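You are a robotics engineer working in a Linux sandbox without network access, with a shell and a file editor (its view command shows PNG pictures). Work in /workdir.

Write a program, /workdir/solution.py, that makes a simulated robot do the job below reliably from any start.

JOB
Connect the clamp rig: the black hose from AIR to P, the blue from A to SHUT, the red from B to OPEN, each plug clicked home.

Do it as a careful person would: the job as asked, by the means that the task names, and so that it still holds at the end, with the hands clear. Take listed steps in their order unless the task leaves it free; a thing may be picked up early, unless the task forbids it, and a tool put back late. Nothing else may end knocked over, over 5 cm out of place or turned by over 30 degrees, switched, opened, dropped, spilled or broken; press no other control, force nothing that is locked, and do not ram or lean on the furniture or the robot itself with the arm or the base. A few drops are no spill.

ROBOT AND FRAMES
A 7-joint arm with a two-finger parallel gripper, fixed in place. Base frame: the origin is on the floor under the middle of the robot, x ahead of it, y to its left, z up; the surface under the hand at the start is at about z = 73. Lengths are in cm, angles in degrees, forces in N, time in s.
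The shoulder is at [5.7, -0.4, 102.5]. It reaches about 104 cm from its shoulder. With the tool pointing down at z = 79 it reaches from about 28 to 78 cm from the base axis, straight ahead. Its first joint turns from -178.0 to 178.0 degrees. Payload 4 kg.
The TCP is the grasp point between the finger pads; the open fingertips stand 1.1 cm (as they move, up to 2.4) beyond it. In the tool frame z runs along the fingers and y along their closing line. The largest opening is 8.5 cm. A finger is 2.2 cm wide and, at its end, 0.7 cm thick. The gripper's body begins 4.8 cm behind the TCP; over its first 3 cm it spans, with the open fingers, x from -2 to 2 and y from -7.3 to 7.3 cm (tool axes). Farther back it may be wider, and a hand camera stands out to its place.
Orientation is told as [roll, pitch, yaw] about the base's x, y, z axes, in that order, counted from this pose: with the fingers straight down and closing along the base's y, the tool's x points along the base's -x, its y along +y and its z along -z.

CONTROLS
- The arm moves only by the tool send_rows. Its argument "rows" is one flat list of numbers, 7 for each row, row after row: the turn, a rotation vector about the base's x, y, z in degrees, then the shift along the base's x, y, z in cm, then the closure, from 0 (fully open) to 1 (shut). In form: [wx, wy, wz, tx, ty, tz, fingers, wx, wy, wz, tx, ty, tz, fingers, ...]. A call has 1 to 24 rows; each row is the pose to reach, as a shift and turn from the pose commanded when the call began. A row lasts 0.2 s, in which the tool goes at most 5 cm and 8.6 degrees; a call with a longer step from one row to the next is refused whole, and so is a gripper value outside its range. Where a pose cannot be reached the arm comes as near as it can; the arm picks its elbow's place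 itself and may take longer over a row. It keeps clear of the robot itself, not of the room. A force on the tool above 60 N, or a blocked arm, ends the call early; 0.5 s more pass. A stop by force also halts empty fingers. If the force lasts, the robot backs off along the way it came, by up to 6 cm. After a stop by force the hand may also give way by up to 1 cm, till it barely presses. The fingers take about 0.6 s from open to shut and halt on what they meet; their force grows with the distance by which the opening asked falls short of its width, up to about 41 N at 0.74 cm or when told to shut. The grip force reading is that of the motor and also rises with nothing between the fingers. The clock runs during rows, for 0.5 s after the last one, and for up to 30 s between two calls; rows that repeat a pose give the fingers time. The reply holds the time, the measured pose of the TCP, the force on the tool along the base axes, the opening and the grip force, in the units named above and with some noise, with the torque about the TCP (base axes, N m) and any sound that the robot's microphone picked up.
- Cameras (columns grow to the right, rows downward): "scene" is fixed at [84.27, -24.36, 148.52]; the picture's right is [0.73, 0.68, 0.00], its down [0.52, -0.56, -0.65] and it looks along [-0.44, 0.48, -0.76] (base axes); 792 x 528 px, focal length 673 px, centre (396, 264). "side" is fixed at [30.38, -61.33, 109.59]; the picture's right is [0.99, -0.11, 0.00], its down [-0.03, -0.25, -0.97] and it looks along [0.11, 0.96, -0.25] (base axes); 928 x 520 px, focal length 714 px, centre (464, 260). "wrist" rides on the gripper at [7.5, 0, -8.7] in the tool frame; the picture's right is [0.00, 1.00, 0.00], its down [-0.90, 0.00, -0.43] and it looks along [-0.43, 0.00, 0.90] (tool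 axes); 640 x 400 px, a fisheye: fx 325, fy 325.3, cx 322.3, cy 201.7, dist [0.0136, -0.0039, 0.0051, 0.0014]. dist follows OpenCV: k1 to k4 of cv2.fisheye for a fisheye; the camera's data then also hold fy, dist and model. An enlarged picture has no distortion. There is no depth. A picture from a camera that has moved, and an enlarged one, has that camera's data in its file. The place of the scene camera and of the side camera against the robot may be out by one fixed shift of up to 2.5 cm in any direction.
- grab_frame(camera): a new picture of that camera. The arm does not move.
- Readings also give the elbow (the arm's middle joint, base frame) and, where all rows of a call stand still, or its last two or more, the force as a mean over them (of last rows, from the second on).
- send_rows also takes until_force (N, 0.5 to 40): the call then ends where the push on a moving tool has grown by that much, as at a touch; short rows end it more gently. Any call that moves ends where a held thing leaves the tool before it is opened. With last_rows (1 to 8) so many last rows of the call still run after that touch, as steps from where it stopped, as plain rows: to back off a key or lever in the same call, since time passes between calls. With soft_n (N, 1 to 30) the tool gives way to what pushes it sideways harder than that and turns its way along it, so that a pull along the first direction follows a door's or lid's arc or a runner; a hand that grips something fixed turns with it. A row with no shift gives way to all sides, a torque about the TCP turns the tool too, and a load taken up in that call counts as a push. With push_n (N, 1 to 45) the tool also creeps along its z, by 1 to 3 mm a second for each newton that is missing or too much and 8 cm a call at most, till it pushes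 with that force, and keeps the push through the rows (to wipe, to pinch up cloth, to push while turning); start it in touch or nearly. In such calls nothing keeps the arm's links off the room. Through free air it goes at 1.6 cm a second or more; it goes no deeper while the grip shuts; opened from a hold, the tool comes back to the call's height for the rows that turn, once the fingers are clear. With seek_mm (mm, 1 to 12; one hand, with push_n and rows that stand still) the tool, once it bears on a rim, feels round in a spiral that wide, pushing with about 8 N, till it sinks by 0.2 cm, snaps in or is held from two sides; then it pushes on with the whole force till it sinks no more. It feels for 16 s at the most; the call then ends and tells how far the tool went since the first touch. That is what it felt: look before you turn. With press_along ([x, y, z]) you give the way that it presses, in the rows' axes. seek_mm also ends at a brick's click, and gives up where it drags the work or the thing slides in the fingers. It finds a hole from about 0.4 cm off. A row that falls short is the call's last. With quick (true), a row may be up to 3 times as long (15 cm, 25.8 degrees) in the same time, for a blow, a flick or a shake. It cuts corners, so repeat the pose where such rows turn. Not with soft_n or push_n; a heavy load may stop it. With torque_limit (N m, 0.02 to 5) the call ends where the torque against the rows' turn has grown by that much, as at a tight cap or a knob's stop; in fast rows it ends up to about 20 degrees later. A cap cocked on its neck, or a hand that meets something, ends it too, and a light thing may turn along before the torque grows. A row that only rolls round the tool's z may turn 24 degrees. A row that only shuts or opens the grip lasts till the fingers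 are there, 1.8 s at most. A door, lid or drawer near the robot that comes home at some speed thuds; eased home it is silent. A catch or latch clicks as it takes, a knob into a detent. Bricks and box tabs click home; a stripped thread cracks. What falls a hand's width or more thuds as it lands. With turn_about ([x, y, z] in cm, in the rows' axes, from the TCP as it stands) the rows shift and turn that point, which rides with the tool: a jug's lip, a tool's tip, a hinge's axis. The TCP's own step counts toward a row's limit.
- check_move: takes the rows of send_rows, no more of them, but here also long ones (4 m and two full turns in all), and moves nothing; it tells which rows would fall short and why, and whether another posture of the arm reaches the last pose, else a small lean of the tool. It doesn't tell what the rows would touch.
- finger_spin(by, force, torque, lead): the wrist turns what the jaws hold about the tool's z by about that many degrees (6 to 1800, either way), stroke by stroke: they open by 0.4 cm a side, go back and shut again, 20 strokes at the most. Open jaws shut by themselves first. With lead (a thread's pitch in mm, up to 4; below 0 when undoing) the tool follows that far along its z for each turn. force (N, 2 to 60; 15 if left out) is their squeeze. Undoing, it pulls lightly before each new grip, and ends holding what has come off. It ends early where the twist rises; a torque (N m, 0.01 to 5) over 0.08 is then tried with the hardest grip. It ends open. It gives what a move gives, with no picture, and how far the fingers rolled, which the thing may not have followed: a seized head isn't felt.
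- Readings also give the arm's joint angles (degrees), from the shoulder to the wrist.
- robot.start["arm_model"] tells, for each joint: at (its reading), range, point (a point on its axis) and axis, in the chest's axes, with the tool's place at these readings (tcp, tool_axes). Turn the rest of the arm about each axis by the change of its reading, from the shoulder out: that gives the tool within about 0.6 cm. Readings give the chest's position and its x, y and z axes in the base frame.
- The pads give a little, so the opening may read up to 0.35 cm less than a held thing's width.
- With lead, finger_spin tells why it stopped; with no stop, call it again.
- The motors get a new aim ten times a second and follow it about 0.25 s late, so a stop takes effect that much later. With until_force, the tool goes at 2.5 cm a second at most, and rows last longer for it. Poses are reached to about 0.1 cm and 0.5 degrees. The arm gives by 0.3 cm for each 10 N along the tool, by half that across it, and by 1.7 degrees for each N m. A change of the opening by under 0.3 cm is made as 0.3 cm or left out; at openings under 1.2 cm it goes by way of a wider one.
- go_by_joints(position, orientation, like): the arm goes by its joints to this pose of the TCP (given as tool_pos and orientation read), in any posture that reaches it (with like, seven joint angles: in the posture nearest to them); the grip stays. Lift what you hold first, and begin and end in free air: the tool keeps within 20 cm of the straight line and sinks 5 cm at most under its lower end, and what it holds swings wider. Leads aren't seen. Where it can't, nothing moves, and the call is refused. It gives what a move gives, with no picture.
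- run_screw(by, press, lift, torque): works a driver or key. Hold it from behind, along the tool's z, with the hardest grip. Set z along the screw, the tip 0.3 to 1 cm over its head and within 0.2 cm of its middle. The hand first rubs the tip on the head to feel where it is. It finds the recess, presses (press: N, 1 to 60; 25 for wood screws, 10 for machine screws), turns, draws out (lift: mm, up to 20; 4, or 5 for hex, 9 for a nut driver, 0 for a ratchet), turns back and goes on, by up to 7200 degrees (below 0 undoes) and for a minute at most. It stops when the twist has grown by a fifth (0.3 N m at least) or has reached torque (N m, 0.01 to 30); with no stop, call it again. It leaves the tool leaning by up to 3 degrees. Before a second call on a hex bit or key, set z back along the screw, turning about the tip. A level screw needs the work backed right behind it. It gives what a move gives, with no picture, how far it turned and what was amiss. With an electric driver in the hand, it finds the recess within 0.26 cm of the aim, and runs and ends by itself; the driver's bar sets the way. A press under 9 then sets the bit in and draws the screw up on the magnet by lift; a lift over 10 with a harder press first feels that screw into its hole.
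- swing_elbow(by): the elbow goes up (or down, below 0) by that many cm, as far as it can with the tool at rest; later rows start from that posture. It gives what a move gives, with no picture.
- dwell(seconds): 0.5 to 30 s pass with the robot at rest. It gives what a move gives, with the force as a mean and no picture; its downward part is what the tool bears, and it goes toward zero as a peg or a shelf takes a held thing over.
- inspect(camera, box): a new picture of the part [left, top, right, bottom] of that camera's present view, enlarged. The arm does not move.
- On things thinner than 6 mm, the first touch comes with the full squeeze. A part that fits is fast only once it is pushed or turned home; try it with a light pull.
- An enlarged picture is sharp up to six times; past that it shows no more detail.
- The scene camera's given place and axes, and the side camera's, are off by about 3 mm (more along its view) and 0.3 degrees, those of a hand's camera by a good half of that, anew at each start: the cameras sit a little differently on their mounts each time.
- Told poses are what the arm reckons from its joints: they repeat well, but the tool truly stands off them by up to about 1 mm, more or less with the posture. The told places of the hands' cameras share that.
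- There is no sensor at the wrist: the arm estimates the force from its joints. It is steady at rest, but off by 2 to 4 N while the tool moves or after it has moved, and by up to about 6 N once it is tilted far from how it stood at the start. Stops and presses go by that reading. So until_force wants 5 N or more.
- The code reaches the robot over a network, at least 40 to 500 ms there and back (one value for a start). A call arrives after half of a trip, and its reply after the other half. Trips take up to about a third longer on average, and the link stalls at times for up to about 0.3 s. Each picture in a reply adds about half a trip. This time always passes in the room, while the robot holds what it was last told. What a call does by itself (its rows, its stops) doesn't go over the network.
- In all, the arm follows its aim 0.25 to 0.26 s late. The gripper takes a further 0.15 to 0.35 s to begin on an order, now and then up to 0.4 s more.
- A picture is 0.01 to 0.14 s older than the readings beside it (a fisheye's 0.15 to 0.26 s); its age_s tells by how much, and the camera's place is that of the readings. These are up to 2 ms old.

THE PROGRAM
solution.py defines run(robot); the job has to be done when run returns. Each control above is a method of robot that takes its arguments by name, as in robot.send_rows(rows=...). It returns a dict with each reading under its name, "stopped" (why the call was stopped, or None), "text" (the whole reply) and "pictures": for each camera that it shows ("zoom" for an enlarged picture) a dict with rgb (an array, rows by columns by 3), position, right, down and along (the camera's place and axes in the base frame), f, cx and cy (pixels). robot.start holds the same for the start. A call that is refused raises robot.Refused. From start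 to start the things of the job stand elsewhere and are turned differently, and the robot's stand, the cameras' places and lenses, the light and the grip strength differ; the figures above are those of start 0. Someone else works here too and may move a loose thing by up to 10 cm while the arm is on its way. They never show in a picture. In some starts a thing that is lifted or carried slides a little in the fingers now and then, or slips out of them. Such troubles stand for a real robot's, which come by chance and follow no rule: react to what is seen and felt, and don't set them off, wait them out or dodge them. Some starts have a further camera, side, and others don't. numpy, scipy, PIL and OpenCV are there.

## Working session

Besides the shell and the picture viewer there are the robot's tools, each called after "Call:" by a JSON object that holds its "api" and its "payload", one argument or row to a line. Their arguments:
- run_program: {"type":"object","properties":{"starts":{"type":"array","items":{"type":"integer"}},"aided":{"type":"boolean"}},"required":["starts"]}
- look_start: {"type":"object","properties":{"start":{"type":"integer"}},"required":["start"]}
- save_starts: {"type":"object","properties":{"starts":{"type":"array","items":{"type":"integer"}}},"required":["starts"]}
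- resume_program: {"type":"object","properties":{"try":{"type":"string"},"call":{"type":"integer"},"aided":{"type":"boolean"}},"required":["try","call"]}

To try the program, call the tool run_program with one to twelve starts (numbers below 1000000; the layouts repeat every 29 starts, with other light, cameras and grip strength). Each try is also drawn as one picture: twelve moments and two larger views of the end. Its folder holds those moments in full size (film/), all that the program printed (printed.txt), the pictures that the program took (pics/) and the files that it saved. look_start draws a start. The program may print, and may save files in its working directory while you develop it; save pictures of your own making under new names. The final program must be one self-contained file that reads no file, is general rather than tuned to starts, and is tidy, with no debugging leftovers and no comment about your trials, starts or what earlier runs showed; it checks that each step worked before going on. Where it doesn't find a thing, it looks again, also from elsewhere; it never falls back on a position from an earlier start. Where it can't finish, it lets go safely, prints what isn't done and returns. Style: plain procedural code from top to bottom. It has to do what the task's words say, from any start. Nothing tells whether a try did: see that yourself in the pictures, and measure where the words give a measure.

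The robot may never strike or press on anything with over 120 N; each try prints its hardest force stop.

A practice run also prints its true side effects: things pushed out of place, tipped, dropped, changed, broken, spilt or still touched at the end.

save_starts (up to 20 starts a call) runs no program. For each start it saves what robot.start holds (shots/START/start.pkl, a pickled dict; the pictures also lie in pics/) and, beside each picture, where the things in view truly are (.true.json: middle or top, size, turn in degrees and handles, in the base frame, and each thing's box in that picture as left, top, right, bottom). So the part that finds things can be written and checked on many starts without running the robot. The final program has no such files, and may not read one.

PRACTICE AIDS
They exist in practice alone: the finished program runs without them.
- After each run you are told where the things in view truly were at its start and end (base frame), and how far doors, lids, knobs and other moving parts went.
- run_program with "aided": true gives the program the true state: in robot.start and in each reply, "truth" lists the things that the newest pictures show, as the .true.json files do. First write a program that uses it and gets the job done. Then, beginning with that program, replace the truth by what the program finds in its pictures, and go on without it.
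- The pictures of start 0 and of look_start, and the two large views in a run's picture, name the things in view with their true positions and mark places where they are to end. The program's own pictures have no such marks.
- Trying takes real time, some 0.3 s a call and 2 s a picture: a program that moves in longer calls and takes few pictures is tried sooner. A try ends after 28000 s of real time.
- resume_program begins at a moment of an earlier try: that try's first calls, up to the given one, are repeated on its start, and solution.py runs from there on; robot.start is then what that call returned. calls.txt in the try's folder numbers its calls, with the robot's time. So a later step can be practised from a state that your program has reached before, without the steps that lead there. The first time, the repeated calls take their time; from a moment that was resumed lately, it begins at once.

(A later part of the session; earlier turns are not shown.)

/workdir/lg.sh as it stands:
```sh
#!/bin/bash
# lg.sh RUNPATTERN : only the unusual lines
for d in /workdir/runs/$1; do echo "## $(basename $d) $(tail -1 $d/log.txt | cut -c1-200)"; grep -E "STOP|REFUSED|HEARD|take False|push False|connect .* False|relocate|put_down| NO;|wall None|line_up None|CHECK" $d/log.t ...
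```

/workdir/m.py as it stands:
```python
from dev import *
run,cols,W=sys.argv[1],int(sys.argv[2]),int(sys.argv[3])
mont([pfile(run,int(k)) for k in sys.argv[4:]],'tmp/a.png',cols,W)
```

Call:
{"api": "run_program", "payload": {
  "starts": [14,16,17,18,19,20,21,23,24,25,26,27],
  "aided": true
}}

```text
start 14: the program ran to its end; ended at 591 s after 313 calls; force stops 0; side effects: none; picture: runs/019_start14/film.png
truly, at the start (base frame, cm): black hose middle [33.4, 27.5, 73.9]; black plug middle [43.7, 24.6, 73.9], turned -101.0 degrees; black plug middle [41.7, 21.0, 73.7], turned -117.0 degrees; blue hose middle [45.7, 33.0, 73.5]; blue plug middle [35.3, 30.9, 73.9], turned 99.0 degrees; blue plug middle [35.2, 35.0, 73.7], turned 91.0 degrees; red hose middle [44.8, 39.2, 73.7]; red plug middle [34.2, 38.3, 73.9], turned 97.0 degrees; red plug middle [34.6, 42.4, 73.7], turned 85.0 degrees; clamp rig middle [47.5, -0.9, 76.6], turned -70.0 degrees
truly, at the end (base frame, cm): black hose middle [41.6, 3.9, 90.2]; black plug middle [41.9, -0.1, 80.1], turned 17.0 degrees; black plug middle [43.4, 8.2, 80.1], turned -54.0 degrees; blue hose middle [46.6, 1.8, 89.3]; blue plug middle [43.5, -4.6, 80.1], turned 158.0 degrees; blue plug middle [51.1, 4.6, 80.7], turned -24.0 degrees; red hose middle [49.6, -4.9, 89.6]; red plug middle [45.1, -9.1, 80.1], turned 147.0 degrees; red plug middle [54.1, -3.9, 80.7], turned -62.0 degrees; clamp rig middle [47.5, -0.9, 76.6], turned -70.0 degrees
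All six plugs are clicked home.

start 16: the program ran to its end; ended at 504 s after 279 calls; force stops 0; side effects: none; picture: runs/019_start16/film.png
truly, at the start (base frame, cm): black hose middle [40.6, 16.7, 73.6]; black plug middle [50.9, 19.6, 73.9], turned -75.0 degrees; black plug middle [51.0, 15.4, 73.7], turned -85.0 degrees; blue hose middle [50.7, 23.7, 73.6]; blue plug middle [40.3, 20.8, 73.9], turned 105.0 degrees; blue plug middle [40.2, 25.0, 73.7], turned 95.0 degrees; red hose middle [49.9, 31.1, 73.5]; red plug middle [39.8, 27.6, 73.9], turned 110.0 degrees; red plug middle [39.3, 31.9, 73.7], turned 98.0 degrees
truly, at the end (base frame, cm): black hose middle [44.5, 3.0, 90.2]; black plug middle [42.8, -1.4, 80.1], turned -33.0 degrees; black plug middle [47.4, 5.6, 80.1], turned -57.0 degrees; blue hose middle [48.1, -1.9, 89.6]; blue plug middle [42.6, -6.2, 80.1], turned 140.0 degrees; blue plug middle [53.0, -0.7, 80.7], turned -60.0 degrees; red hose middle [48.1, -9.0, 89.9]; red plug middle [42.3, -11.0, 80.1], turned 147.0 degrees; red plug middle [52.5, -9.7, 80.7], turned -81.0 degrees; clamp rig middle [47.7, -4.4, 76.6], turned -93.0 degrees
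All six plugs are clicked home.

start 17: the program ran to its end; ended at 678 s after 318 calls; force stops 0; side effects: none; picture: runs/019_start17/film.png
truly, at the start (base frame, cm): black hose middle [36.8, 23.5, 73.5]; black plug middle [47.1, 20.4, 73.7], turned -73.0 degrees; black plug middle [45.2, 17.0, 73.7], turned -119.0 degrees; blue hose middle [45.9, 28.7, 74.6]; blue plug middle [36.4, 22.8, 73.7], turned 98.0 degrees; blue plug middle [35.2, 30.3, 73.7], turned 95.0 degrees; red hose middle [47.0, 32.5, 73.9]; red plug middle [36.5, 34.4, 73.8], turned 77.0 degrees; red plug middle [38.0, 38.2, 73.7], turned 69.0 degrees; clamp rig middle [44.3, -2.6, 76.6], turned -63.0 degrees
truly, at the end (base frame, cm): black hose middle [38.7, 1.4, 90.5]; black plug middle [39.1, 5.9, 80.1], turned 94.0 degrees; black plug middle [38.7, -2.5, 80.1], turned -158.0 degrees; blue hose middle [43.5, -0.4, 89.3]; blue plug middle [47.1, 3.3, 80.7], turned 176.0 degrees; blue plug middle [40.9, -6.7, 80.1], turned -24.0 degrees; red hose middle [47.0, -6.4, 89.6]; red plug middle [43.1, -11.0, 80.1], turned 135.0 degrees; red plug middle [51.3, -4.7, 80.7], turned -71.0 degrees; clamp rig middle [44.3, -2.6, 76.6], turned -63.0 degrees
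All six plugs are clicked home.

start 18: the program ran to its end; ended at 584 s after 281 calls; force stops 0; side effects: none; picture: runs/019_start18/film.png
truly, at the start (base frame, cm): black hose middle [36.9, 30.0, 73.5]; black plug middle [47.2, 32.9, 73.9], turned -73.0 degrees; black plug middle [47.5, 28.7, 73.7], turned -85.0 degrees; blue hose middle [50.7, 38.0, 73.5]; blue plug middle [40.3, 35.6, 73.9], turned 104.0 degrees; blue plug middle [40.2, 39.9, 73.7], turned 92.0 degrees; red hose middle [51.6, 45.8, 73.5]; red plug middle [41.3, 43.0, 73.9], turned 106.0 degrees; red plug middle [41.1, 47.3, 73.7], turned 94.0 degrees; clamp rig middle [50.8, 5.0, 76.6], turned -75.0 degrees
truly, at the end (base frame, cm): black hose middle [46.9, 9.9, 90.3]; black plug middle [47.4, 14.4, 80.1], turned 137.0 degrees; black plug middle [45.2, 6.3, 80.1], turned -175.0 degrees; blue hose middle [50.2, 7.7, 89.4]; blue plug middle [46.5, 1.7, 80.1], turned 159.0 degrees; blue plug middle [54.8, 10.2, 80.7], turned -29.0 degrees; red hose middle [52.3, -0.2, 89.7]; red plug middle [47.8, -2.9, 80.1], turned 160.0 degrees; red plug middle [57.1, 1.5, 80.7], turned -155.0 degrees; clamp rig middle [50.8, 5.0, 76.6], turned -75.0 degrees
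All six plugs are clicked home.

start 19: the program ran to its end; ended at 806 s after 424 calls; force stops 0; side effects: none; picture: runs/019_start19/film.png
truly, at the start (base frame, cm): black hose middle [27.1, 26.9, 73.5]; black plug middle [32.5, 36.1, 73.9], turned -29.0 degrees; black plug middle [35.7, 33.2, 73.7], turned -42.0 degrees; blue hose middle [33.9, 44.9, 73.6]; blue plug middle [28.0, 36.0, 73.9], turned 147.0 degrees; blue plug middle [24.9, 39.0, 73.7], turned 135.0 degrees; red hose middle [30.4, 49.2, 73.6]; red plug middle [21.7, 42.9, 73.7], turned 111.0 degrees; red plug middle [20.2, 46.6, 73.7], turned 114.0 degrees; clamp rig middle [56.0, 20.1, 76.6], turned -51.0 degrees
truly, at the end (base frame, cm): black hose middle [48.7, 23.1, 90.2]; black plug middle [50.4, 19.1, 80.1], turned 6.0 degrees; black plug middle [49.1, 27.3, 80.1], turned -3.0 degrees; blue hose middle [57.0, 20.8, 90.2]; blue plug middle [53.4, 15.3, 80.1], turned 142.0 degrees; blue plug middle [57.5, 26.5, 80.7], turned 42.0 degrees; red hose middle [60.0, 15.3, 90.6]; red plug middle [56.5, 11.6, 80.1], turned -95.0 degrees; red plug middle [63.2, 19.5, 80.6], turned -93.0 degrees; clamp rig middle [56.0, 20.1, 76.6], turned -51.0 degrees
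All six plugs are clicked home.

start 20: the program ran to its end; ended at 654 s after 284 calls; force stops 0; side effects: none; picture: runs/019_start20/film.png
truly, at the start (base frame, cm): black hose middle [33.3, 21.2, 73.5]; black plug middle [44.0, 21.7, 73.9], turned -87.0 degrees; black plug middle [43.3, 17.4, 73.7], turned -99.0 degrees; blue hose middle [50.7, 28.1, 73.5]; blue plug middle [40.3, 25.6, 73.9], turned 104.0 degrees; blue plug middle [40.3, 29.8, 73.7], turned 92.0 degrees; red hose middle [46.8, 36.8, 73.5]; red plug middle [36.6, 33.5, 73.9], turned 109.0 degrees; red plug middle [36.2, 37.8, 73.7], turned 97.0 degrees; clamp rig middle [49.5, -5.6, 76.6], turned -85.0 degrees
truly, at the end (base frame, cm): black hose middle [46.8, -0.8, 89.6]; black plug middle [47.8, 4.2, 80.1], turned -3.0 degrees; black plug middle [44.3, -3.4, 80.1], turned 158.0 degrees; blue hose middle [49.4, -3.8, 89.7]; blue plug middle [44.7, -8.2, 80.1], turned 148.0 degrees; blue plug middle [54.3, -1.2, 80.7], turned -59.0 degrees; red hose middle [50.7, -9.9, 89.8]; red plug middle [45.2, -12.9, 80.1], turned 149.0 degrees; red plug middle [55.1, -10.2, 80.7], turned -52.0 degrees; clamp rig middle [49.5, -5.6, 76.6], turned -85.0 degrees
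All six plugs are clicked home.

start 21: the program ran to its end; ended at 472 s after 283 calls; force stops 0; side effects: none; picture: runs/019_start21/film.png
truly, at the start (base frame, cm): black hose middle [33.0, 27.8, 73.5]; black plug middle [39.3, 36.5, 73.9], turned -35.0 degrees; black plug middle [42.2, 33.2, 73.7], turned -48.0 degrees; blue hose middle [40.8, 45.1, 73.5]; blue plug middle [35.2, 35.9, 73.9], turned 149.0 degrees; blue plug middle [32.1, 38.9, 73.7], turned 137.0 degrees; red hose middle [33.8, 52.2, 73.5]; red plug middle [30.5, 42.0, 73.9], turned 163.0 degrees; red plug middle [26.9, 44.2, 73.7], turned 151.0 degrees
truly, at the end (base frame, cm): black hose middle [56.5, 26.1, 90.1]; black plug middle [55.6, 30.4, 80.1], turned 137.0 degrees; black plug middle [55.9, 22.0, 80.1], turned 140.0 degrees; blue hose middle [60.2, 24.8, 89.5]; blue plug middle [58.4, 17.9, 80.1], turned 163.0 degrees; blue plug middle [63.9, 28.4, 80.7], turned 46.0 degrees; red hose middle [64.6, 17.4, 89.6]; red plug middle [61.0, 13.8, 80.1], turned 157.0 degrees; red plug middle [68.6, 20.8, 80.6], turned -147.0 degrees; clamp rig middle [61.6, 22.3, 76.6], turned -58.0 degrees
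All six plugs are clicked home.

start 23: the program ran to its end; ended at 557 s after 288 calls; force stops 0; side effects: none; picture: runs/019_start23/film.png
truly, at the start (base frame, cm): black hose middle [36.3, 8.4, 73.5]; black plug middle [46.1, 12.7, 73.9], turned -65.0 degrees; black plug middle [46.9, 8.5, 73.7], turned -78.0 degrees; blue hose middle [55.6, 19.3, 74.1]; blue plug middle [45.4, 15.6, 73.9], turned 113.0 degrees; blue plug middle [45.3, 20.1, 73.8], turned 104.0 degrees; red hose middle [50.2, 23.1, 73.7]; red plug middle [39.6, 24.0, 73.8], turned 81.0 degrees; red plug middle [40.7, 28.0, 73.7], turned 74.0 degrees
truly, at the end (base frame, cm): black hose middle [49.5, -8.6, 90.3]; black plug middle [49.6, -12.5, 80.1], turned 30.0 degrees; black plug middle [51.5, -4.3, 80.1], turned -38.0 degrees; blue hose middle [54.6, -10.4, 88.9]; blue plug middle [51.0, -17.0, 80.1], turned 114.0 degrees; blue plug middle [59.0, -8.4, 80.7], turned -49.0 degrees; red hose middle [57.0, -17.6, 89.5]; red plug middle [52.3, -21.7, 80.1], turned 109.0 degrees; red plug middle [61.5, -17.0, 80.7], turned -65.0 degrees; clamp rig middle [55.1, -13.7, 76.6], turned -74.0 degrees
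All six plugs are clicked home.

start 24: the program ran to its end; ended at 840 s after 444 calls; force stops 0; side effects: none; picture: runs/019_start24/film.png
truly, at the start (base frame, cm): black hose middle [45.6, 32.7, 73.9]; black plug middle [56.1, 34.1, 73.9], turned -82.0 degrees; black plug middle [55.9, 30.1, 73.7], turned -93.0 degrees; blue hose middle [55.7, 37.8, 73.9]; blue plug middle [45.2, 36.2, 73.8], turned 99.0 degrees; blue plug middle [45.2, 40.2, 73.7], turned 90.0 degrees; red hose middle [56.5, 42.8, 73.6]; red plug middle [45.9, 44.4, 73.7], turned 68.0 degrees; red plug middle [47.3, 48.2, 73.7], turned 69.0 degrees
truly, at the end (base frame, cm): black hose middle [47.6, 6.8, 90.3]; black plug middle [47.3, 2.6, 80.1], turned 8.0 degrees; black plug middle [50.0, 10.5, 80.1], turned -47.0 degrees; blue hose middle [51.6, 4.1, 88.7]; blue plug middle [48.3, -2.1, 80.1], turned 134.0 degrees; blue plug middle [57.1, 5.9, 80.6], turned -64.0 degrees; red hose middle [37.2, 38.1, 74.1]; red plug middle [45.0, 31.5, 73.8], turned 119.0 degrees; red plug middle [43.1, 29.7, 73.8], turned -6.0 degrees; clamp rig middle [52.8, 0.9, 76.6], turned -78.0 degrees
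Not done: red plug in B, red plug in OPEN

start 25: the program ran to its end; ended at 571 s after 312 calls; force stops 0; side effects: none; picture: runs/019_start25/film.png
truly, at the start (base frame, cm): black hose middle [43.0, 13.9, 73.5]; black plug middle [51.9, 19.8, 73.9], turned -56.0 degrees; black plug middle [53.5, 15.9, 73.7], turned -67.0 degrees; blue hose middle [55.7, 23.2, 73.5]; blue plug middle [45.3, 20.5, 73.9], turned 105.0 degrees; blue plug middle [45.2, 24.9, 73.7], turned 92.0 degrees; red hose middle [51.0, 29.8, 73.5]; red plug middle [40.4, 27.8, 73.9], turned 102.0 degrees; red plug middle [40.6, 32.1, 73.7], turned 90.0 degrees
truly, at the end (base frame, cm): black hose middle [53.4, -4.5, 90.1]; black plug middle [54.3, 0.1, 80.1], turned 108.0 degrees; black plug middle [51.2, -7.7, 80.1], turned 132.0 degrees; blue hose middle [56.2, -6.7, 89.3]; blue plug middle [51.9, -12.4, 80.1], turned 139.0 degrees; blue plug middle [61.1, -5.0, 80.7], turned -31.0 degrees; red hose middle [57.9, -13.8, 89.6]; red plug middle [52.6, -17.2, 80.1], turned 129.0 degrees; red plug middle [62.4, -13.9, 80.6], turned -62.0 degrees; clamp rig middle [56.5, -9.6, 76.6], turned -82.0 degrees
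All six plugs are clicked home.

start 26: the program ran to its end; ended at 536 s after 284 calls; force stops 0; side effects: none; picture: runs/019_start26/film.png
truly, at the start (base frame, cm): black hose middle [32.3, 22.1, 73.6]; black plug middle [42.5, 25.2, 73.9], turned -75.0 degrees; black plug middle [42.8, 21.2, 73.7], turned -83.0 degrees; blue hose middle [45.7, 28.6, 73.6]; blue plug middle [35.3, 25.8, 73.9], turned 105.0 degrees; blue plug middle [35.2, 30.1, 73.7], turned 94.0 degrees; red hose middle [45.8, 35.0, 73.6]; red plug middle [35.1, 33.5, 73.9], turned 98.0 degrees; red plug middle [35.6, 37.6, 73.7], turned 88.0 degrees
truly, at the end (base frame, cm): black hose middle [42.2, -1.4, 90.2]; black plug middle [40.1, -5.7, 80.1], turned -32.0 degrees; black plug middle [45.5, 0.7, 80.1], turned -58.0 degrees; blue hose middle [45.4, -6.6, 89.5]; blue plug middle [39.4, -10.4, 80.1], turned 131.0 degrees; blue plug middle [50.4, -6.2, 80.7], turned -77.0 degrees; red hose middle [44.7, -14.2, 89.8]; red plug middle [38.6, -15.2, 80.1], turned 126.0 degrees; red plug middle [48.9, -15.0, 80.6], turned -110.0 degrees; clamp rig middle [44.6, -9.2, 76.6], turned -100.0 degrees
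All six plugs are clicked home.

start 27: the program ran to its end; ended at 551 s after 284 calls; force stops 0; side effects: none; picture: runs/019_start27/film.png
truly, at the start (base frame, cm): black hose middle [46.6, 16.5, 73.6]; black plug middle [57.2, 18.5, 73.9], turned -79.0 degrees; black plug middle [56.8, 14.1, 73.7], turned -91.0 degrees; blue hose middle [55.7, 23.6, 73.6]; blue plug middle [45.3, 20.8, 73.9], turned 104.0 degrees; blue plug middle [45.2, 25.0, 73.7], turned 94.0 degrees; red hose middle [56.6, 30.7, 73.6]; red plug middle [46.1, 28.0, 73.9], turned 105.0 degrees; red plug middle [46.1, 32.3, 73.8], turned 93.0 degrees; clamp rig middle [57.4, -6.8, 76.6], turned -97.0 degrees
truly, at the end (base frame, cm): black hose middle [55.6, -1.4, 90.2]; black plug middle [57.9, 3.2, 80.1], turned 105.0 degrees; black plug middle [52.8, -3.4, 80.1], turned 146.0 degrees; blue hose middle [58.0, -4.1, 89.4]; blue plug middle [52.2, -8.2, 80.1], turned 121.0 degrees; blue plug middle [63.1, -3.5, 80.7], turned -63.0 degrees; red hose middle [56.9, -12.9, 89.7]; red plug middle [51.6, -12.9, 80.1], turned 127.0 degrees; red plug middle [61.9, -12.4, 80.6], turned 169.0 degrees; clamp rig middle [57.4, -6.8, 76.6], turned -97.0 degrees
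All six plugs are clicked home.
```

```bash
cd /workdir; ./lg.sh "019_*" 190
```

```text
## 019_start14 [312 p83 588s] check_rig (array([ 47.51,  -0.75,  72.82, 290.07]), 0.65) A 4.7 z0.04 xy0.07; AIR 4.5 z0.02 xy0.09; B 4.8 z0.01 xy0.04; OPEN 5.3 z0.00 xy0.02; P 4.5 z0.03 xy0.09; SHUT 5.2 z0.02 xy0.02;
[33 p11 63s] STOP stopped in row 4: the held thing left the tool; the commanded pose is now the measured one [42.04, 25.23, 78.99] [-1.4, 0.3, -3.7] [104.4, 66.5, 47.0, 121.7, 52.6, 19.8, -1
[33 p11 63s] take False cost 2.4 [-0.45  0.    1.96] a39.0 s0.0 side[-0.1 -0.1  1. ] L-30 w237 spin-78 arc0 near [4.45] width 0.0 33.1 q[ 104   66   47  122   53   20 -151] | true [43.7, 24.
[36 p11 68s] put_down
[36 p11 68s] == connect AIR False cpu 7
## 019_start16 [278 p73 501s] check_rig (array([ 47.92,  -4.24,  72.81, 267.22]), 0.66) A 3.9 z0.02 xy0.06; AIR 4.9 z0.06 xy0.15; B 4.6 z-0.03 xy0.02; OPEN 4.7 z0.03 xy0.07; P 4.4 z0.06 xy0.10; SHUT 4.7 z0.15 xy0.12
[83 p24 140s] STOP stopped in row 6: the force on the tool changed by as much as was asked; the commanded pos [41.92, 0.14, 81.97] [0.7, -2.8, 3.1] [44.1, 43.7, 4.3, 131.4, 74.1, 49.0, 6.9]
## 019_start17 [317 p83 674s] check_rig (array([ 44.42,  -2.46,  72.7 , 297.52]), 0.6) A 4.4 z0.00 xy0.12; AIR 4.0 z0.05 xy0.11; B 4.6 z-0.07 xy0.02; OPEN 4.5 z-0.03 xy0.03; P 4.5 z0.02 xy0.06; SHUT 4.3 z0.14 xy0.01
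[134 p37 290s] STOP stopped in row 6: the force on the tool changed by as much as was asked; the commanded pos [41.34, -8.45, 82.49] [2.6, -1.2, 2.3] [-19.4, 47.8, 26.0, 100.0, -41.9, 78.7, 
[220 p57 460s] put_down
[220 p57 460s] relocate
[220 p57 460s] == connect B False cpu 31
## 019_start18 [280 p73 581s] check_rig (array([ 51.03,   5.21,  72.83, 285.57]), 0.63) A 4.2 z0.06 xy0.08; AIR 5.0 z-0.00 xy0.09; B 3.8 z0.12 xy0.08; OPEN 4.7 z0.03 xy0.03; P 3.8 z0.08 xy0.11; SHUT 4.8 z0.06 xy0.04
[204 p56 405s] CHECK would fall short: row 2, 3 (row 2: joint 3, 7 at its end (1 is at the shoulder); short by 11.8 cm and 0.0 degrees; another posture of the arm reaches the last pose)
## 019_start19 [423 p114 803s] check_rig (array([ 55.9 ,  20.16,  72.71, 309.25]), 0.63) A 4.5 z0.01 xy0.06; AIR 4.2 z0.13 xy0.14; B 4.5 z-0.00 xy0.04; OPEN 4.8 z0.00 xy0.03; P 4.2 z0.02 xy0.08; SHUT 4.6 z0.02 xy0.0
[15 p7 22s] wall None
[141 p40 280s] STOP stopped in row 6: the force on the tool changed by as much as was asked; the commanded pos [54.25, 12.95, 81.86] [-0.5, 1.3, -1.8] [-10.6, 67.9, 5.3, 71.4, -53.3, 93.7, -
[144 p40 283s]   push False [1.6, 1.8, -3.1] [(0.16, -1.8), (0.17, 3.4), (0.18, 8.7), (0.2, 14.0)] [-3.6, -0.7, 14.0] q[-11  69   5  71 -53  94 -31]
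[152 p43 296s] STOP stopped in row 6: the force on the tool changed by as much as was asked; the commanded pos [54.28, 12.89, 81.87] [-0.2, 2.0, -2.9] [-11.3, 67.7, 4.4, 72.0, -53.0, 92.9, -
[154 p43 297s]   push False [1.0, 0.5, -4.3] [(0.17, -2.9), (0.18, 2.9), (0.2, 8.6)] [-1.4, 0.1, 8.6] q[-12  68   4  71 -53  94 -31]
[162 p46 310s] STOP stopped in row 6: the force on the tool changed by as much as was asked; the commanded pos [54.27, 12.82, 81.85] [0.2, 2.1, -1.7] [-11.6, 68.5, 3.6, 70.5, -52.1, 93.8, -3
[165 p46 313s]   push False [0.7, 1.6, -2.5] [(0.18, -1.7), (0.17, 3.3), (0.18, 8.3), (0.19, 13.4)] [-3.0, -0.3, 13.4] q[-12  69   4  70 -52  94 -32]
[173 p49 326s] STOP stopped in row 6: the force on the tool changed by as much as was asked; the commanded pos [54.22, 12.9, 81.82] [0.4, 0.9, -3.5] [-12.3, 68.5, 2.6, 71.2, -52.0, 93.0, -31
[176 p49 328s]   push False [1.6, 0.9, -4.6] [(0.12, -3.5), (0.11, 1.9), (0.12, 7.3), (0.13, 12.3)] [-4.5, -0.4, 12.3] q[-12  69   2  70 -52  94 -32]
[185 p49 355s] put_down
[185 p49 355s] == connect A False cpu 25
[324 p88 622s] put_down
[324 p88 622s] relocate
[324 p88 622s] == connect B False cpu 48
[406 p111 779s] STOP stopped in row 6: the force on the tool changed by as much as was asked; the commanded pos [63.96, 18.02, 82.66] [0.0, 1.1, -4.7] [1.3, 69.4, 4.9, 42.8, -40.1, 93.6, -51
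## 019_start20 [283 p73 650s] check_rig (array([ 49.81,  -5.75,  72.76, 275.84]), 0.63) A 4.5 z0.04 xy0.05; AIR 3.8 z-0.06 xy0.08; B 4.1 z0.04 xy0.04; OPEN 5.0 z0.05 xy0.02; P 4.3 z-0.03 xy0.08; SHUT 4.8 z0.05 xy0.0
[44 p14 106s] STOP stopped in row 6: the force on the tool changed by as much as was asked; the commanded pos [46.86, 5.93, 81.77] [-3.6, -1.1, -0.5] [52.2, 54.4, 6.8, 114.9, 64.8, 61.3, 13.
## 019_start21 [282 p73 470s] check_rig (array([ 61.84,  22.31,  72.63, 301.97]), 0.59) A 3.9 z0.06 xy0.04; AIR 4.4 z-0.09 xy0.11; B 3.0 z0.15 xy0.01; OPEN 4.1 z0.05 xy0.08; P 3.3 z0.06 xy0.07; SHUT 4.0 z0.32 xy0.01
## 019_start23 [287 p76 554s] check_rig (array([ 55.07, -13.48,  72.84, 286.47]), 0.59) A 4.2 z0.09 xy0.13; AIR 4.2 z0.04 xy0.14; B 4.8 z0.02 xy0.03; OPEN 5.2 z0.02 xy0.04; P 4.4 z-0.01 xy0.08; SHUT 4.1 z0.13 xy0.05
## 019_start24 [443 p140 837s] check_rig (array([ 53.  ,   0.93,  72.91, 281.49]), 0.68) A 4.1 z0.03 xy0.06; AIR 4.7 z0.05 xy0.07; P 4.1 z0.03 xy0.08; SHUT 4.7 z0.07 xy0.04;
[29 p11 54s] take False cost 2.6 [-0.45  0.    1.96] a39.0 s0.0 side[-0.  -0.2  1. ] L-22 w217 spin-99 arc0 near [4.06] width 2.76 0.1 q[ 97  74  60 115 -28 -11 -53] | true [56.1, 34.1, 73.9
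[32 p11 60s] put_down
[32 p11 60s] == connect AIR False cpu 7
[237 p67 451s] take False cost 11.2 [1.04 0.85 4.62] a35.0 s0.0 side[ 0.1 -0.3  0.9] Lnan w0 spin0 arc0 near [1.19] width 2.71 0.1 q[  86   60   24   86   33   67 -159] | true [43.1, 29.7, 7
[240 p67 456s] put_down
[240 p67 456s] relocate
[240 p67 456s] == connect B False cpu 38
[265 p77 503s] take False cost 8.6 [1.04 0.85 4.62] a35.0 s0.0 side[ 0.2 -0.3  0.9] Lnan w0 spin0 arc0 near [3.14] width 2.76 0.1 q[  85   58   24   86   31   66 -158] | true [43.1, 29.7, 73
[268 p77 508s] put_down
[268 p77 508s] relocate
[268 p77 508s] == connect B False cpu 45
[293 p87 555s] take False cost 13.1 [1.04 0.85 4.62] a35.0 s0.0 side[ 0.1 -0.3  0.9] Lnan w0 spin0 arc0 near [2.71] width 2.69 0.0 q[  85   60   24   85   32   68 -158] | true [43.1, 29.7, 7
[296 p87 561s] put_down
[296 p87 561s] relocate
[296 p87 561s] == connect B False cpu 53
[321 p97 608s] take False cost 11.5 [1.04 0.85 4.62] a35.0 s0.0 side[ 0.1 -0.3  0.9] Lnan w0 spin0 arc0 near [0.52] width 2.76 0.0 q[  85   60   24   85   32   67 -158] | true [43.1, 29.7, 7
[324 p97 614s] put_down
[324 p97 614s] relocate
[324 p97 614s] == connect B False cpu 61
[349 p107 661s] take False cost 8.7 [1.04 0.85 4.62] a35.0 s0.0 side[ 0.2 -0.3  0.9] Lnan w0 spin0 arc0 near [2.97] width 2.71 0.0 q[  85   59   23   86   32   66 -158] | true [43.1, 29.7, 7
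[352 p107 666s] put_down
[352 p107 666s] relocate
[352 p107 666s] == connect B False cpu 69
[377 p117 714s] take False cost 10.3 [1.04 0.85 4.62] a35.0 s0.0 side[ 0.1 -0.3  0.9] Lnan w0 spin0 arc0 near [2.56] width 2.69 0.1 q[  85   60   23   86   33   67 -159] | true [43.1, 29.7, 
[380 p117 720s] put_down
[380 p117 720s] relocate
[380 p117 720s] == connect B False cpu 77
[405 p127 767s] take False cost 8.7 [1.04 0.85 4.62] a35.0 s0.0 side[ 0.1 -0.3  0.9] Lnan w0 spin0 arc0 near [2.06] width 2.71 0.1 q[  85   60   24   85   32   68 -159] | true [43.1, 29.7, 7
[408 p127 772s] put_down
[408 p127 772s] relocate
[408 p127 772s] == connect B False cpu 85
[433 p137 818s] take False cost 8.7 [1.04 0.85 4.62] a35.0 s0.0 side[ 0.2 -0.3  0.9] Lnan w0 spin0 arc0 near [3.3] width 2.76 0.1 q[  85   59   23   86   33   66 -158] | true [43.1, 29.7, 73
[436 p137 824s] put_down
[436 p137 824s] relocate
[436 p137 824s] == connect B False cpu 92
## 019_start25 [311 p83 568s] check_rig (array([ 56.67,  -9.55,  72.82, 278.83]), 0.66) A 4.1 z0.07 xy0.11; AIR 4.1 z-0.00 xy0.06; B 4.2 z0.10 xy0.04; OPEN 4.7 z0.01 xy0.02; P 3.7 z0.02 xy0.05; SHUT 4.5 z0.09 xy0.03
[29 p11 48s] take False cost 5.0 [-0.53  0.    2.16] a63.0 s0.0 side[ 0. -0.  1.] L171 w175 spin67 arc0 near [3.4] width 2.67 0.0 q[ 10  32  -8 124  -8  -4  15] | true [53.5, 15.9, 73.7] y-6
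[32 p11 52s] put_down
[32 p11 52s] == connect AIR False cpu 7
## 019_start26 [283 p75 533s] check_rig (array([ 44.9 ,  -9.25,  72.67, 260.75]), 0.63) A 3.4 z-0.03 xy0.12; AIR 4.4 z-0.14 xy0.05; B 4.4 z-0.01 xy0.09; OPEN 4.6 z0.09 xy0.08; P 4.0 z0.25 xy0.12; SHUT 4.5 z0.01 xy0.
## 019_start27 [283 p73 548s] check_rig (array([ 57.49,  -6.46,  72.81, 263.2 ]), 0.62) A 3.3 z0.07 xy0.07; AIR 4.9 z0.05 xy0.10; B 3.9 z0.00 xy0.08; OPEN 4.7 z0.07 xy0.04; P 4.5 z0.03 xy0.08; SHUT 4.7 z0.11 xy0.00;
[31 p11 63s] STOP stopped in row 8: the force on the tool changed by as much as was asked; the commanded pos [55.48, 18.77, 75.96] [-2.7, 0.4, 2.2] [61.8, 60.0, 39.3, 131.6, -0.2, -41.8, -47
```

View /workdir/runs/019_start24/film.png

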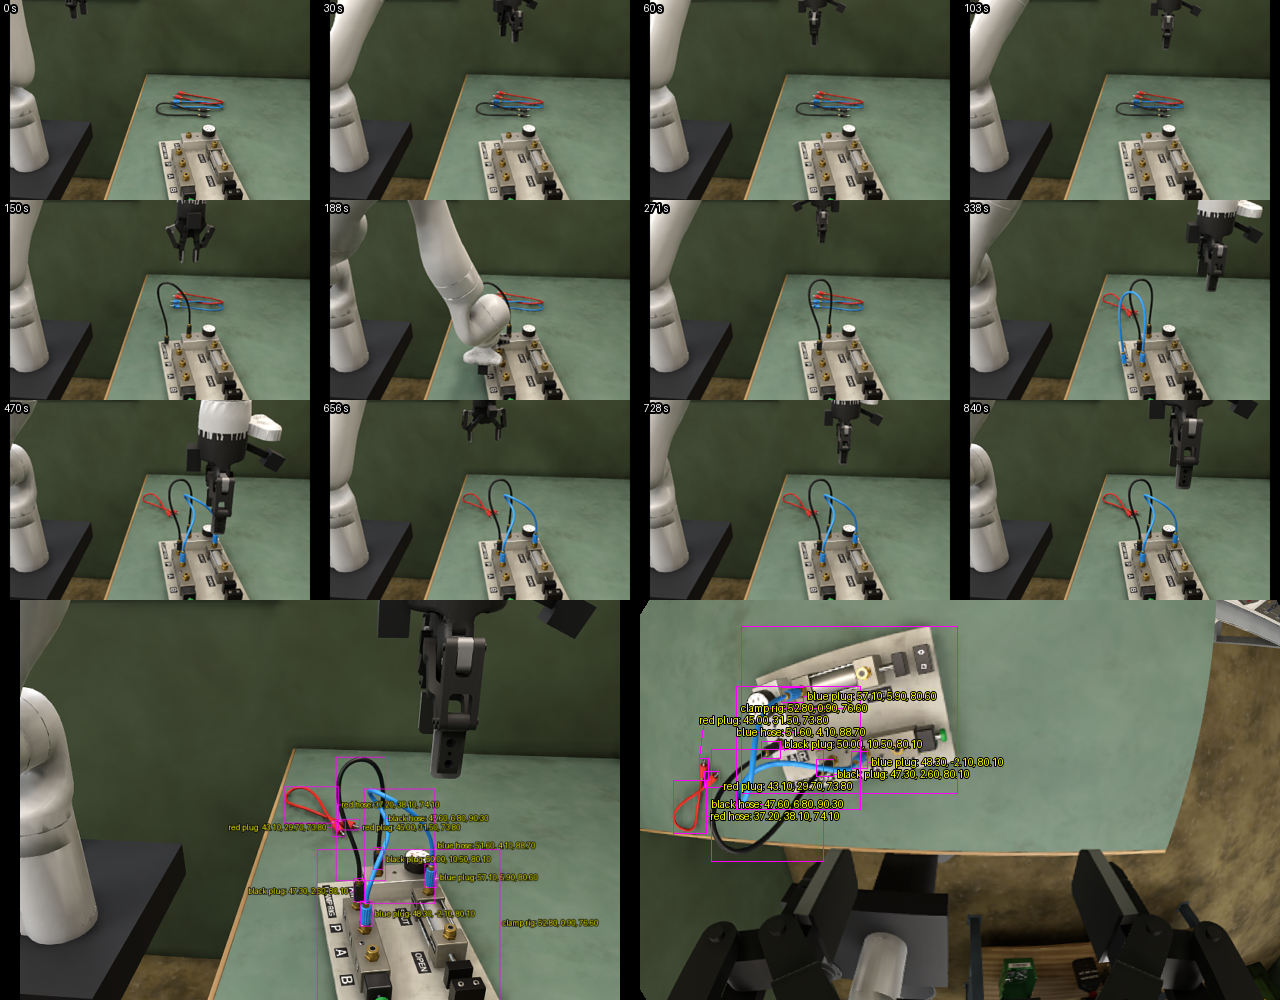

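```bash
cd /workdir; cut -c1-260 runs/019_start24/log.txt | sed -n 1,100p; python3 m.py 019_start24 4 400 64 65 66 67 74 75 76 77 11 87 97 137
```

```text
[8 p4 13s] fit_rig [ 52.95   0.92  73.24 281.73] [([52.8, 0.9, 76.6], -78.0)]
[8 p4 13s] check_rig (array([ 52.96,   0.94,  73.27, 281.85]), 0.72)
[15 p7 21s] wall (88, 69.6)
[22 p10 30s] find black [3.76, 3.74, 3.69, 3.68, 2.94, 1.14] 
      [56.31 34.1  73.97] y-91 t102 loc[-31.9   9.8   0.9] | true [56.1, 34.1, 73.9] y-82.0 t97 
      [56.1  30.09 73.68] y-94 t90 loc[-28.    8.8   0.7] | true [55.9, 30.1, 73.7] y-93.0 t90
[25 p10 49s] JOINTS None [45.1, 40.3, 22.7, 56.4, -14.6, 85.9, -27.6] [ 35.  20.   0.  80.   0.  80. -37.]
[29 p11 54s] take False cost 2.6 [-0.45  0.    1.96] a39.0 s0.0 side[-0.  -0.2  1. ] L-22 w217 spin-99 arc0 near [4.06] width 2.76 0.1 q[ 97  74  60 115 -28 -11 -53] | true [56.1, 34.1, 73.9] y-82.0 t97
[32 p11 60s] put_down
[32 p11 60s] == connect AIR False cpu 7
[39 p14 70s] check_rig (array([ 52.95,   0.94,  73.04, 281.73]), 0.72)
[46 p17 77s] wall (88, 69.6)
[53 p20 87s] find black [3.8, 3.77, 3.72, 3.72, 3.32, 2.97] 
      [56.34 34.07 74.  ] y-92 t102 loc[-31.8   9.8   1. ] | true [56.1, 34.1, 73.9] y-82.0 t97 
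      [56.12 30.09 73.68] y-93 t89 loc[-28.    8.8   0.7] | true [55.9, 30.1, 73.7] y-93.0 t90
[64 p21 118s] take True cost 3.7 [-0.81  0.    1.9 ] a27.0 s0.0 side[0. 0. 1.] L178 w215 spin-257 arc0 near [3.9] width 1.37 37.7 q[ 97  76  64 120  -2 -15 -80] | true [55.9, 30.1, 73.7] y-93.0 t90
[69 p22 131s]   held [-0.63  0.19  1.7 ] a28.6 s0.3 m7.7 [50.22 10.89 86.87] y-1 t2 | true [50.1, 10.7, 86.8] y-48.0 t2
[73 p24 136s]   held [-0.63  0.18  1.7 ] a28.6 s0.2 m7.6 [49.99 10.63 82.37] y113 t0 | true [49.8, 10.4, 82.4] y-48.0 t0
[73 p24 136s]   socket [50.17 10.58 78.94] [ 0.04  0.06 -0.06] loc [-10.02  -0.75   5.94] m0.62
[79 p24 145s]   push True [-0.9, 0.8, 0.8] [(0.53, 6.2), (0.6, 9.9), (0.72, 13.8), (1.16, 11.5), (1.15, 5.4)] [-1.8, 1.7, 5.4] q[45 45 19 97 18 51 58]
[82 p24 150s] == connect AIR True cpu 14
[89 p27 163s] check_rig (array([ 52.99,   0.94,  73.03, 281.6 ]), 0.71) AIR 4.6 z0.02 xy0.06;
[96 p30 171s] find black [3.98, 2.76, 1.62, 0.86, 0.69, 0.65] 
      [43.61 10.12 76.39] y5 t14 loc[-10.8  -7.3   3.6] | true [43.5, 10.1, 76.4] y-49.0 t13
[105 p31 192s] take True cost 2.1 [-0.47  0.    1.93] a33.0 s0.0 side[ 1.  -0.2 -0.2] L48 w282 spin60 arc67 near [4.3] width 1.39 37.9 q[-44  49 -27 110 -30  49 -43] | true [43.5, 10.1, 76.4] y-49.0 t13
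[108 p32 198s]   held [-0.46  0.18  1.73] a34.1 s0.1 m7.7 [47.43  2.37 86.95] y-121 t1 | true [47.4, 2.5, 87.0] y9.0 t1
[112 p34 203s]   held [-0.44  0.18  1.7 ] a33.6 s-0.0 m7.1 [47.43  2.61 82.41] y73 t1 | true [47.4, 2.8, 82.5] y9.0 t1
[112 p34 203s]   socket [47.36  2.37 78.99] [-0.06 -0.11 -0.01] loc [-2.55 -5.18  5.99] m0.53
[118 p34 212s]   push True [1.1, 0.0, -0.5] [(0.61, 4.6), (0.74, 9.9), (0.81, 13.3), (1.26, 10.7), (1.25, 2.9)] [0.4, -0.3, 2.9] q[-15  55 -16  76  -2  80 -27]
[121 p34 217s] == connect P True cpu 18
[128 p37 227s] check_rig (array([ 52.99,   0.97,  73.01, 281.55]), 0.71) AIR 4.5 z0.25 xy0.04; P 4.6 z0.03 xy0.10;
[135 p40 235s] wall (90, 68.5)
[142 p43 244s] find blue [4.79, 4.79, 4.79, 4.79, 4.75, 4.75] 
      [45.46 40.16 73.7 ] y89 t89 loc[-39.9   0.9   0.7] | true [45.2, 40.1, 73.7] y91.0 t90 
      [45.46 35.94 73.88] y95 t99 loc[-35.8   0.    0.8] | true [45.2, 35.9, 73.9] y102.0 t98
[153 p44 285s] take True cost 5.6 [-0.53  0.    2.16] a63.0 s0.0 side[0.  0.2 1. ] L-22 w37 spin75 arc0 near [4.48] width 1.39 38.3 q[ 29  71 -12  37  -7 104 148] | true [45.2, 35.9, 73.9] y102.0 t98
[158 p45 309s]   held [-0.43  0.19  2.12] a61.6 s-0.4 m8.5 [48.26 -2.14 86.74] y-26 t1 | true [48.4, -2.1, 86.9] y133.0 t1
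[162 p47 314s]   held [-0.44  0.19  2.13] a61.3 s-0.3 m7.6 [48.44 -2.16 83.93] y27 t1 | true [48.6, -2.1, 84.1] y133.0 t0
[162 p47 314s]   socket [48.09 -2.26 78.93] [-0.3  -0.04 -0.07] loc [ 2.13 -5.4   5.93] m0.49
[168 p47 322s]   push True [-2.6, 1.4, -1.0] [(0.65, 0.7), (0.73, 4.1), (0.88, 9.2), (1.29, 5.6), (1.31, 3.4)] [-3.6, -0.4, 3.4] q[-33  59  11  98 -58  82 -17]
[171 p47 329s] == connect A True cpu 25
[178 p50 341s] check_rig (array([ 53.02,   0.95,  72.98, 281.65]), 0.69) A 4.6 z0.07 xy0.06; AIR 4.5 z0.05 xy0.07; P 4.5 z0.05 xy0.09;
[185 p53 350s] find blue [4.43, 4.43, 2.34, 2.28, 2.02, 1.63] 
      [43.36  1.34 76.44] y-136 t9 loc[-2.4 -9.3  3.7] | true [43.2, 1.4, 76.4] y105.0 t11
[186 p53 360s] JOINTS None [-28.4, 5.3, -20.8, 108.4, 2.0, 66.5, -109.6] [  -9.   20.    0.   80.    0.   80. -116.]
[194 p54 374s] take True cost 7.3 [-0.45  0.    1.96] a39.0 s0.0 side[ 0.7 -0.7  0. ] L148 w296 spin186 arc257 near [5.31] width 1.39 37.7 q[-75  44 -52 138 -32   8 -51] | true [43.2, 1.4, 76.4] y105.0 t11
[198 p55 384s]   held [-0.38  0.19  1.84] a40.7 s-0.2 m9.6 [57.36  5.86 87.49] y-4 t2 | true [57.2, 5.7, 87.5] y-64.0 t2
[202 p57 389s]   held [-0.38  0.19  1.83] a40.5 s-0.1 m9.4 [57.14  5.73 83.  ] y-178 t0 | true [56.9, 5.6, 83.0] y-64.0 t0
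[202 p57 389s]   socket [57.27  5.93 79.6 ] [0.06 0.19 0.  ] loc [-4.03  5.25  6.6 ] m0.59
[209 p57 398s]   push True [0.4, -0.2, 1.0] [(0.42, 6.5), (0.66, 8.4), (0.74, 12.2), (0.85, 15.5), (1.29, 13.7), (1.28, 7.4)] [1.1, -2.5, 7.4] q[ 14  65 -24  58  46  97  28]
[212 p57 405s] == connect SHUT True cpu 30
[219 p60 416s] check_rig (array([ 53.01,   0.94,  72.92, 281.49]), 0.68) A 4.0 z0.05 xy0.08; AIR 4.6 z0.04 xy0.05; P 4.1 z0.02 xy0.10; SHUT 4.6 z0.06 xy0.05;
[226 p63 424s] wall (89, 69.8)
[233 p66 433s] find red [4.69, 4.69, 4.69, 4.69, 4.58, 4.58] 
      [45.22 31.57 73.93] y-120 t98 loc[-31.7  -1.5   0.9] | true [45.0, 31.5, 73.8] y119.0 t93 
      [43.4  29.75 73.9 ] y-148 t90 loc[-30.4  -3.6   0.9] | true [43.1, 29.7, 73.8] y-6.0 t85
[237 p67 451s] take False cost 11.2 [1.04 0.85 4.62] a35.0 s0.0 side[ 0.1 -0.3  0.9] Lnan w0 spin0 arc0 near [1.19] width 2.71 0.1 q[  86   60   24   86   33   67 -159] | true [43.1, 29.7, 73.8] y-6.0 t85
[240 p67 456s] put_down
[240 p67 456s] relocate
[240 p67 456s] == connect B False cpu 38
[247 p70 470s] check_rig (array([ 53.  ,   0.91,  72.88, 281.52]), 0.68) A 4.0 z-0.00 xy0.05; AIR 4.7 z0.01 xy0.08; P 4.0 z-0.01 xy0.07; SHUT 4.6 z0.03 xy0.02;
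[254 p73 477s] wall (89, 69.8)
[261 p76 486s] find red [4.79, 4.79, 4.79, 4.79, 4.69, 4.69] 
      [45.23 31.57 73.91] y-121 t98 loc[-31.7  -1.5   0.9] | true [45.0, 31.5, 73.8] y119.0 t93 
      [43.39 29.75 73.83] y-149 t86 loc[-30.4  -3.6   0.8] | true [43.1, 29.7, 73.8] y-6.0 t85
[265 p77 503s] take False cost 8.6 [1.04 0.85 4.62] a35.0 s0.0 side[ 0.2 -0.3  0.9] Lnan w0 spin0 arc0 near [3.14] width 2.76 0.1 q[  85   58   24   86   31   66 -158] | true [43.1, 29.7, 73.8] y-6.0 t85
[268 p77 508s] put_down
[268 p77 508s] relocate
[268 p77 508s] == connect B False cpu 45
[275 p80 522s] check_rig (array([ 53.  ,   0.93,  72.91, 281.49]), 0.68) A 4.0 z0.03 xy0.06; AIR 4.6 z0.03 xy0.06; P 4.0 z0.04 xy0.07; SHUT 4.6 z0.07 xy0.03;
[282 p83 529s] wall (89, 69.8)
[289 p86 538s] find red [4.79, 4.79, 4.66, 4.66, 4.66, 4.66] 
      [45.2  31.56 73.84] y-121 t98 loc[-31.7  -1.5   0.8] | true [45.0, 31.5, 73.8] y119.0 t93 
      [43.39 29.74 73.84] y-149 t89 loc[-30.4  -3.6   0.8] | true [43.1, 29.7, 73.8] y-6.0 t85
[293 p87 555s] take False cost 13.1 [1.04 0.85 4.62] a35.0 s0.0 side[ 0.1 -0.3  0.9] Lnan w0 spin0 arc0 near [2.71] width 2.69 0.0 q[  85   60   24   85   32   68 -158] | true [43.1, 29.7, 73.8] y-6.0 t85
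[296 p87 561s] put_down
[296 p87 561s] relocate
[296 p87 561s] == connect B False cpu 53
[303 p90 574s] check_rig (array([ 53.03,   0.93,  72.92, 281.5 ]), 0.68) A 4.0 z0.03 xy0.07; AIR 4.7 z0.04 xy0.09; P 4.1 z0.01 xy0.08; SHUT 4.7 z0.07 xy0.02;
[310 p93 582s] wall (89, 69.8)
[317 p96 591s] find red [4.71, 4.71, 4.71, 4.63, 4.63, 4.63] 
      [45.23 31.57 73.88] y-120 t97 loc[-31.7  -1.5   0.8] | true [45.0, 31.5, 73.8] y119.0 t93 
      [43.39 29.75 73.84] y-149 t89 loc[-30.4  -3.6   0.8] | true [43.1, 29.7, 73.8] y-6.0 t85
[321 p97 608s] take False cost 11.5 [1.04 0.85 4.62] a35.0 s0.0 side[ 0.1 -0.3  0.9] Lnan w0 spin0 arc0 near [0.52] width 2.76 0.0 q[  85   60   24   85   32   67 -158] | true [43.1, 29.7, 73.8] y-6.0 t85
[324 p97 614s] put_down
[324 p97 614s] relocate
[324 p97 614s] == connect B False cpu 61
[331 p100 627s] check_rig (array([ 53.  ,   0.93,  72.89, 281.53]), 0.68) A 4.1 z0.01 xy0.06; AIR 4.6 z0.20 xy0.04; P 4.1 z0.00 xy0.08; SHUT 4.7 z0.03 xy0.04;
[338 p103 635s] wall (89, 69.8)
[345 p106 644s] find red [4.75, 4.75, 4.74, 4.71, 4.62, 4.62] 
      [45.21 31.57 73.89] y-120 t98 loc[-31.7  -1.5   0.9] | true [45.0, 31.5, 73.8] y119.0 t93 
      [43.39 29.75 73.82] y-149 t87 loc[-30.4  -3.6   0.8] | true [43.1, 29.7, 73.8] y-6.0 t85
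[349 p107 661s] take False cost 8.7 [1.04 0.85 4.62] a35.0 s0.0 side[ 0.2 -0.3  0.9] Lnan w0 spin0 arc0 near [2.97] width 2.71 0.0 q[  85   59   23   86   32   66 -158] | true [43.1, 29.7, 73.8] y-6.0 t85
[352 p107 666s] put_down
[352 p107 666s] relocate
[352 p107 666s] == connect B False cpu 69
[359 p110 680s] check_rig (array([ 53.  ,   0.94,  72.87, 281.5 ]), 0.68) A 4.0 z0.01 xy0.07; AIR 4.7 z0.02 xy0.05; P 4.1 z-0.01 xy0.09; SHUT 4.6 z0.04 xy0.05;
[366 p113 688s] wall (89, 69.8)
[373 p116 697s] find red [4.78, 4.78, 4.78, 4.78, 4.71, 4.7] 
      [45.25 31.58 73.9 ] y-120 t96 loc[-31.7  -1.5   0.9] | true [45.0, 31.5, 73.8] y119.0 t93 
```

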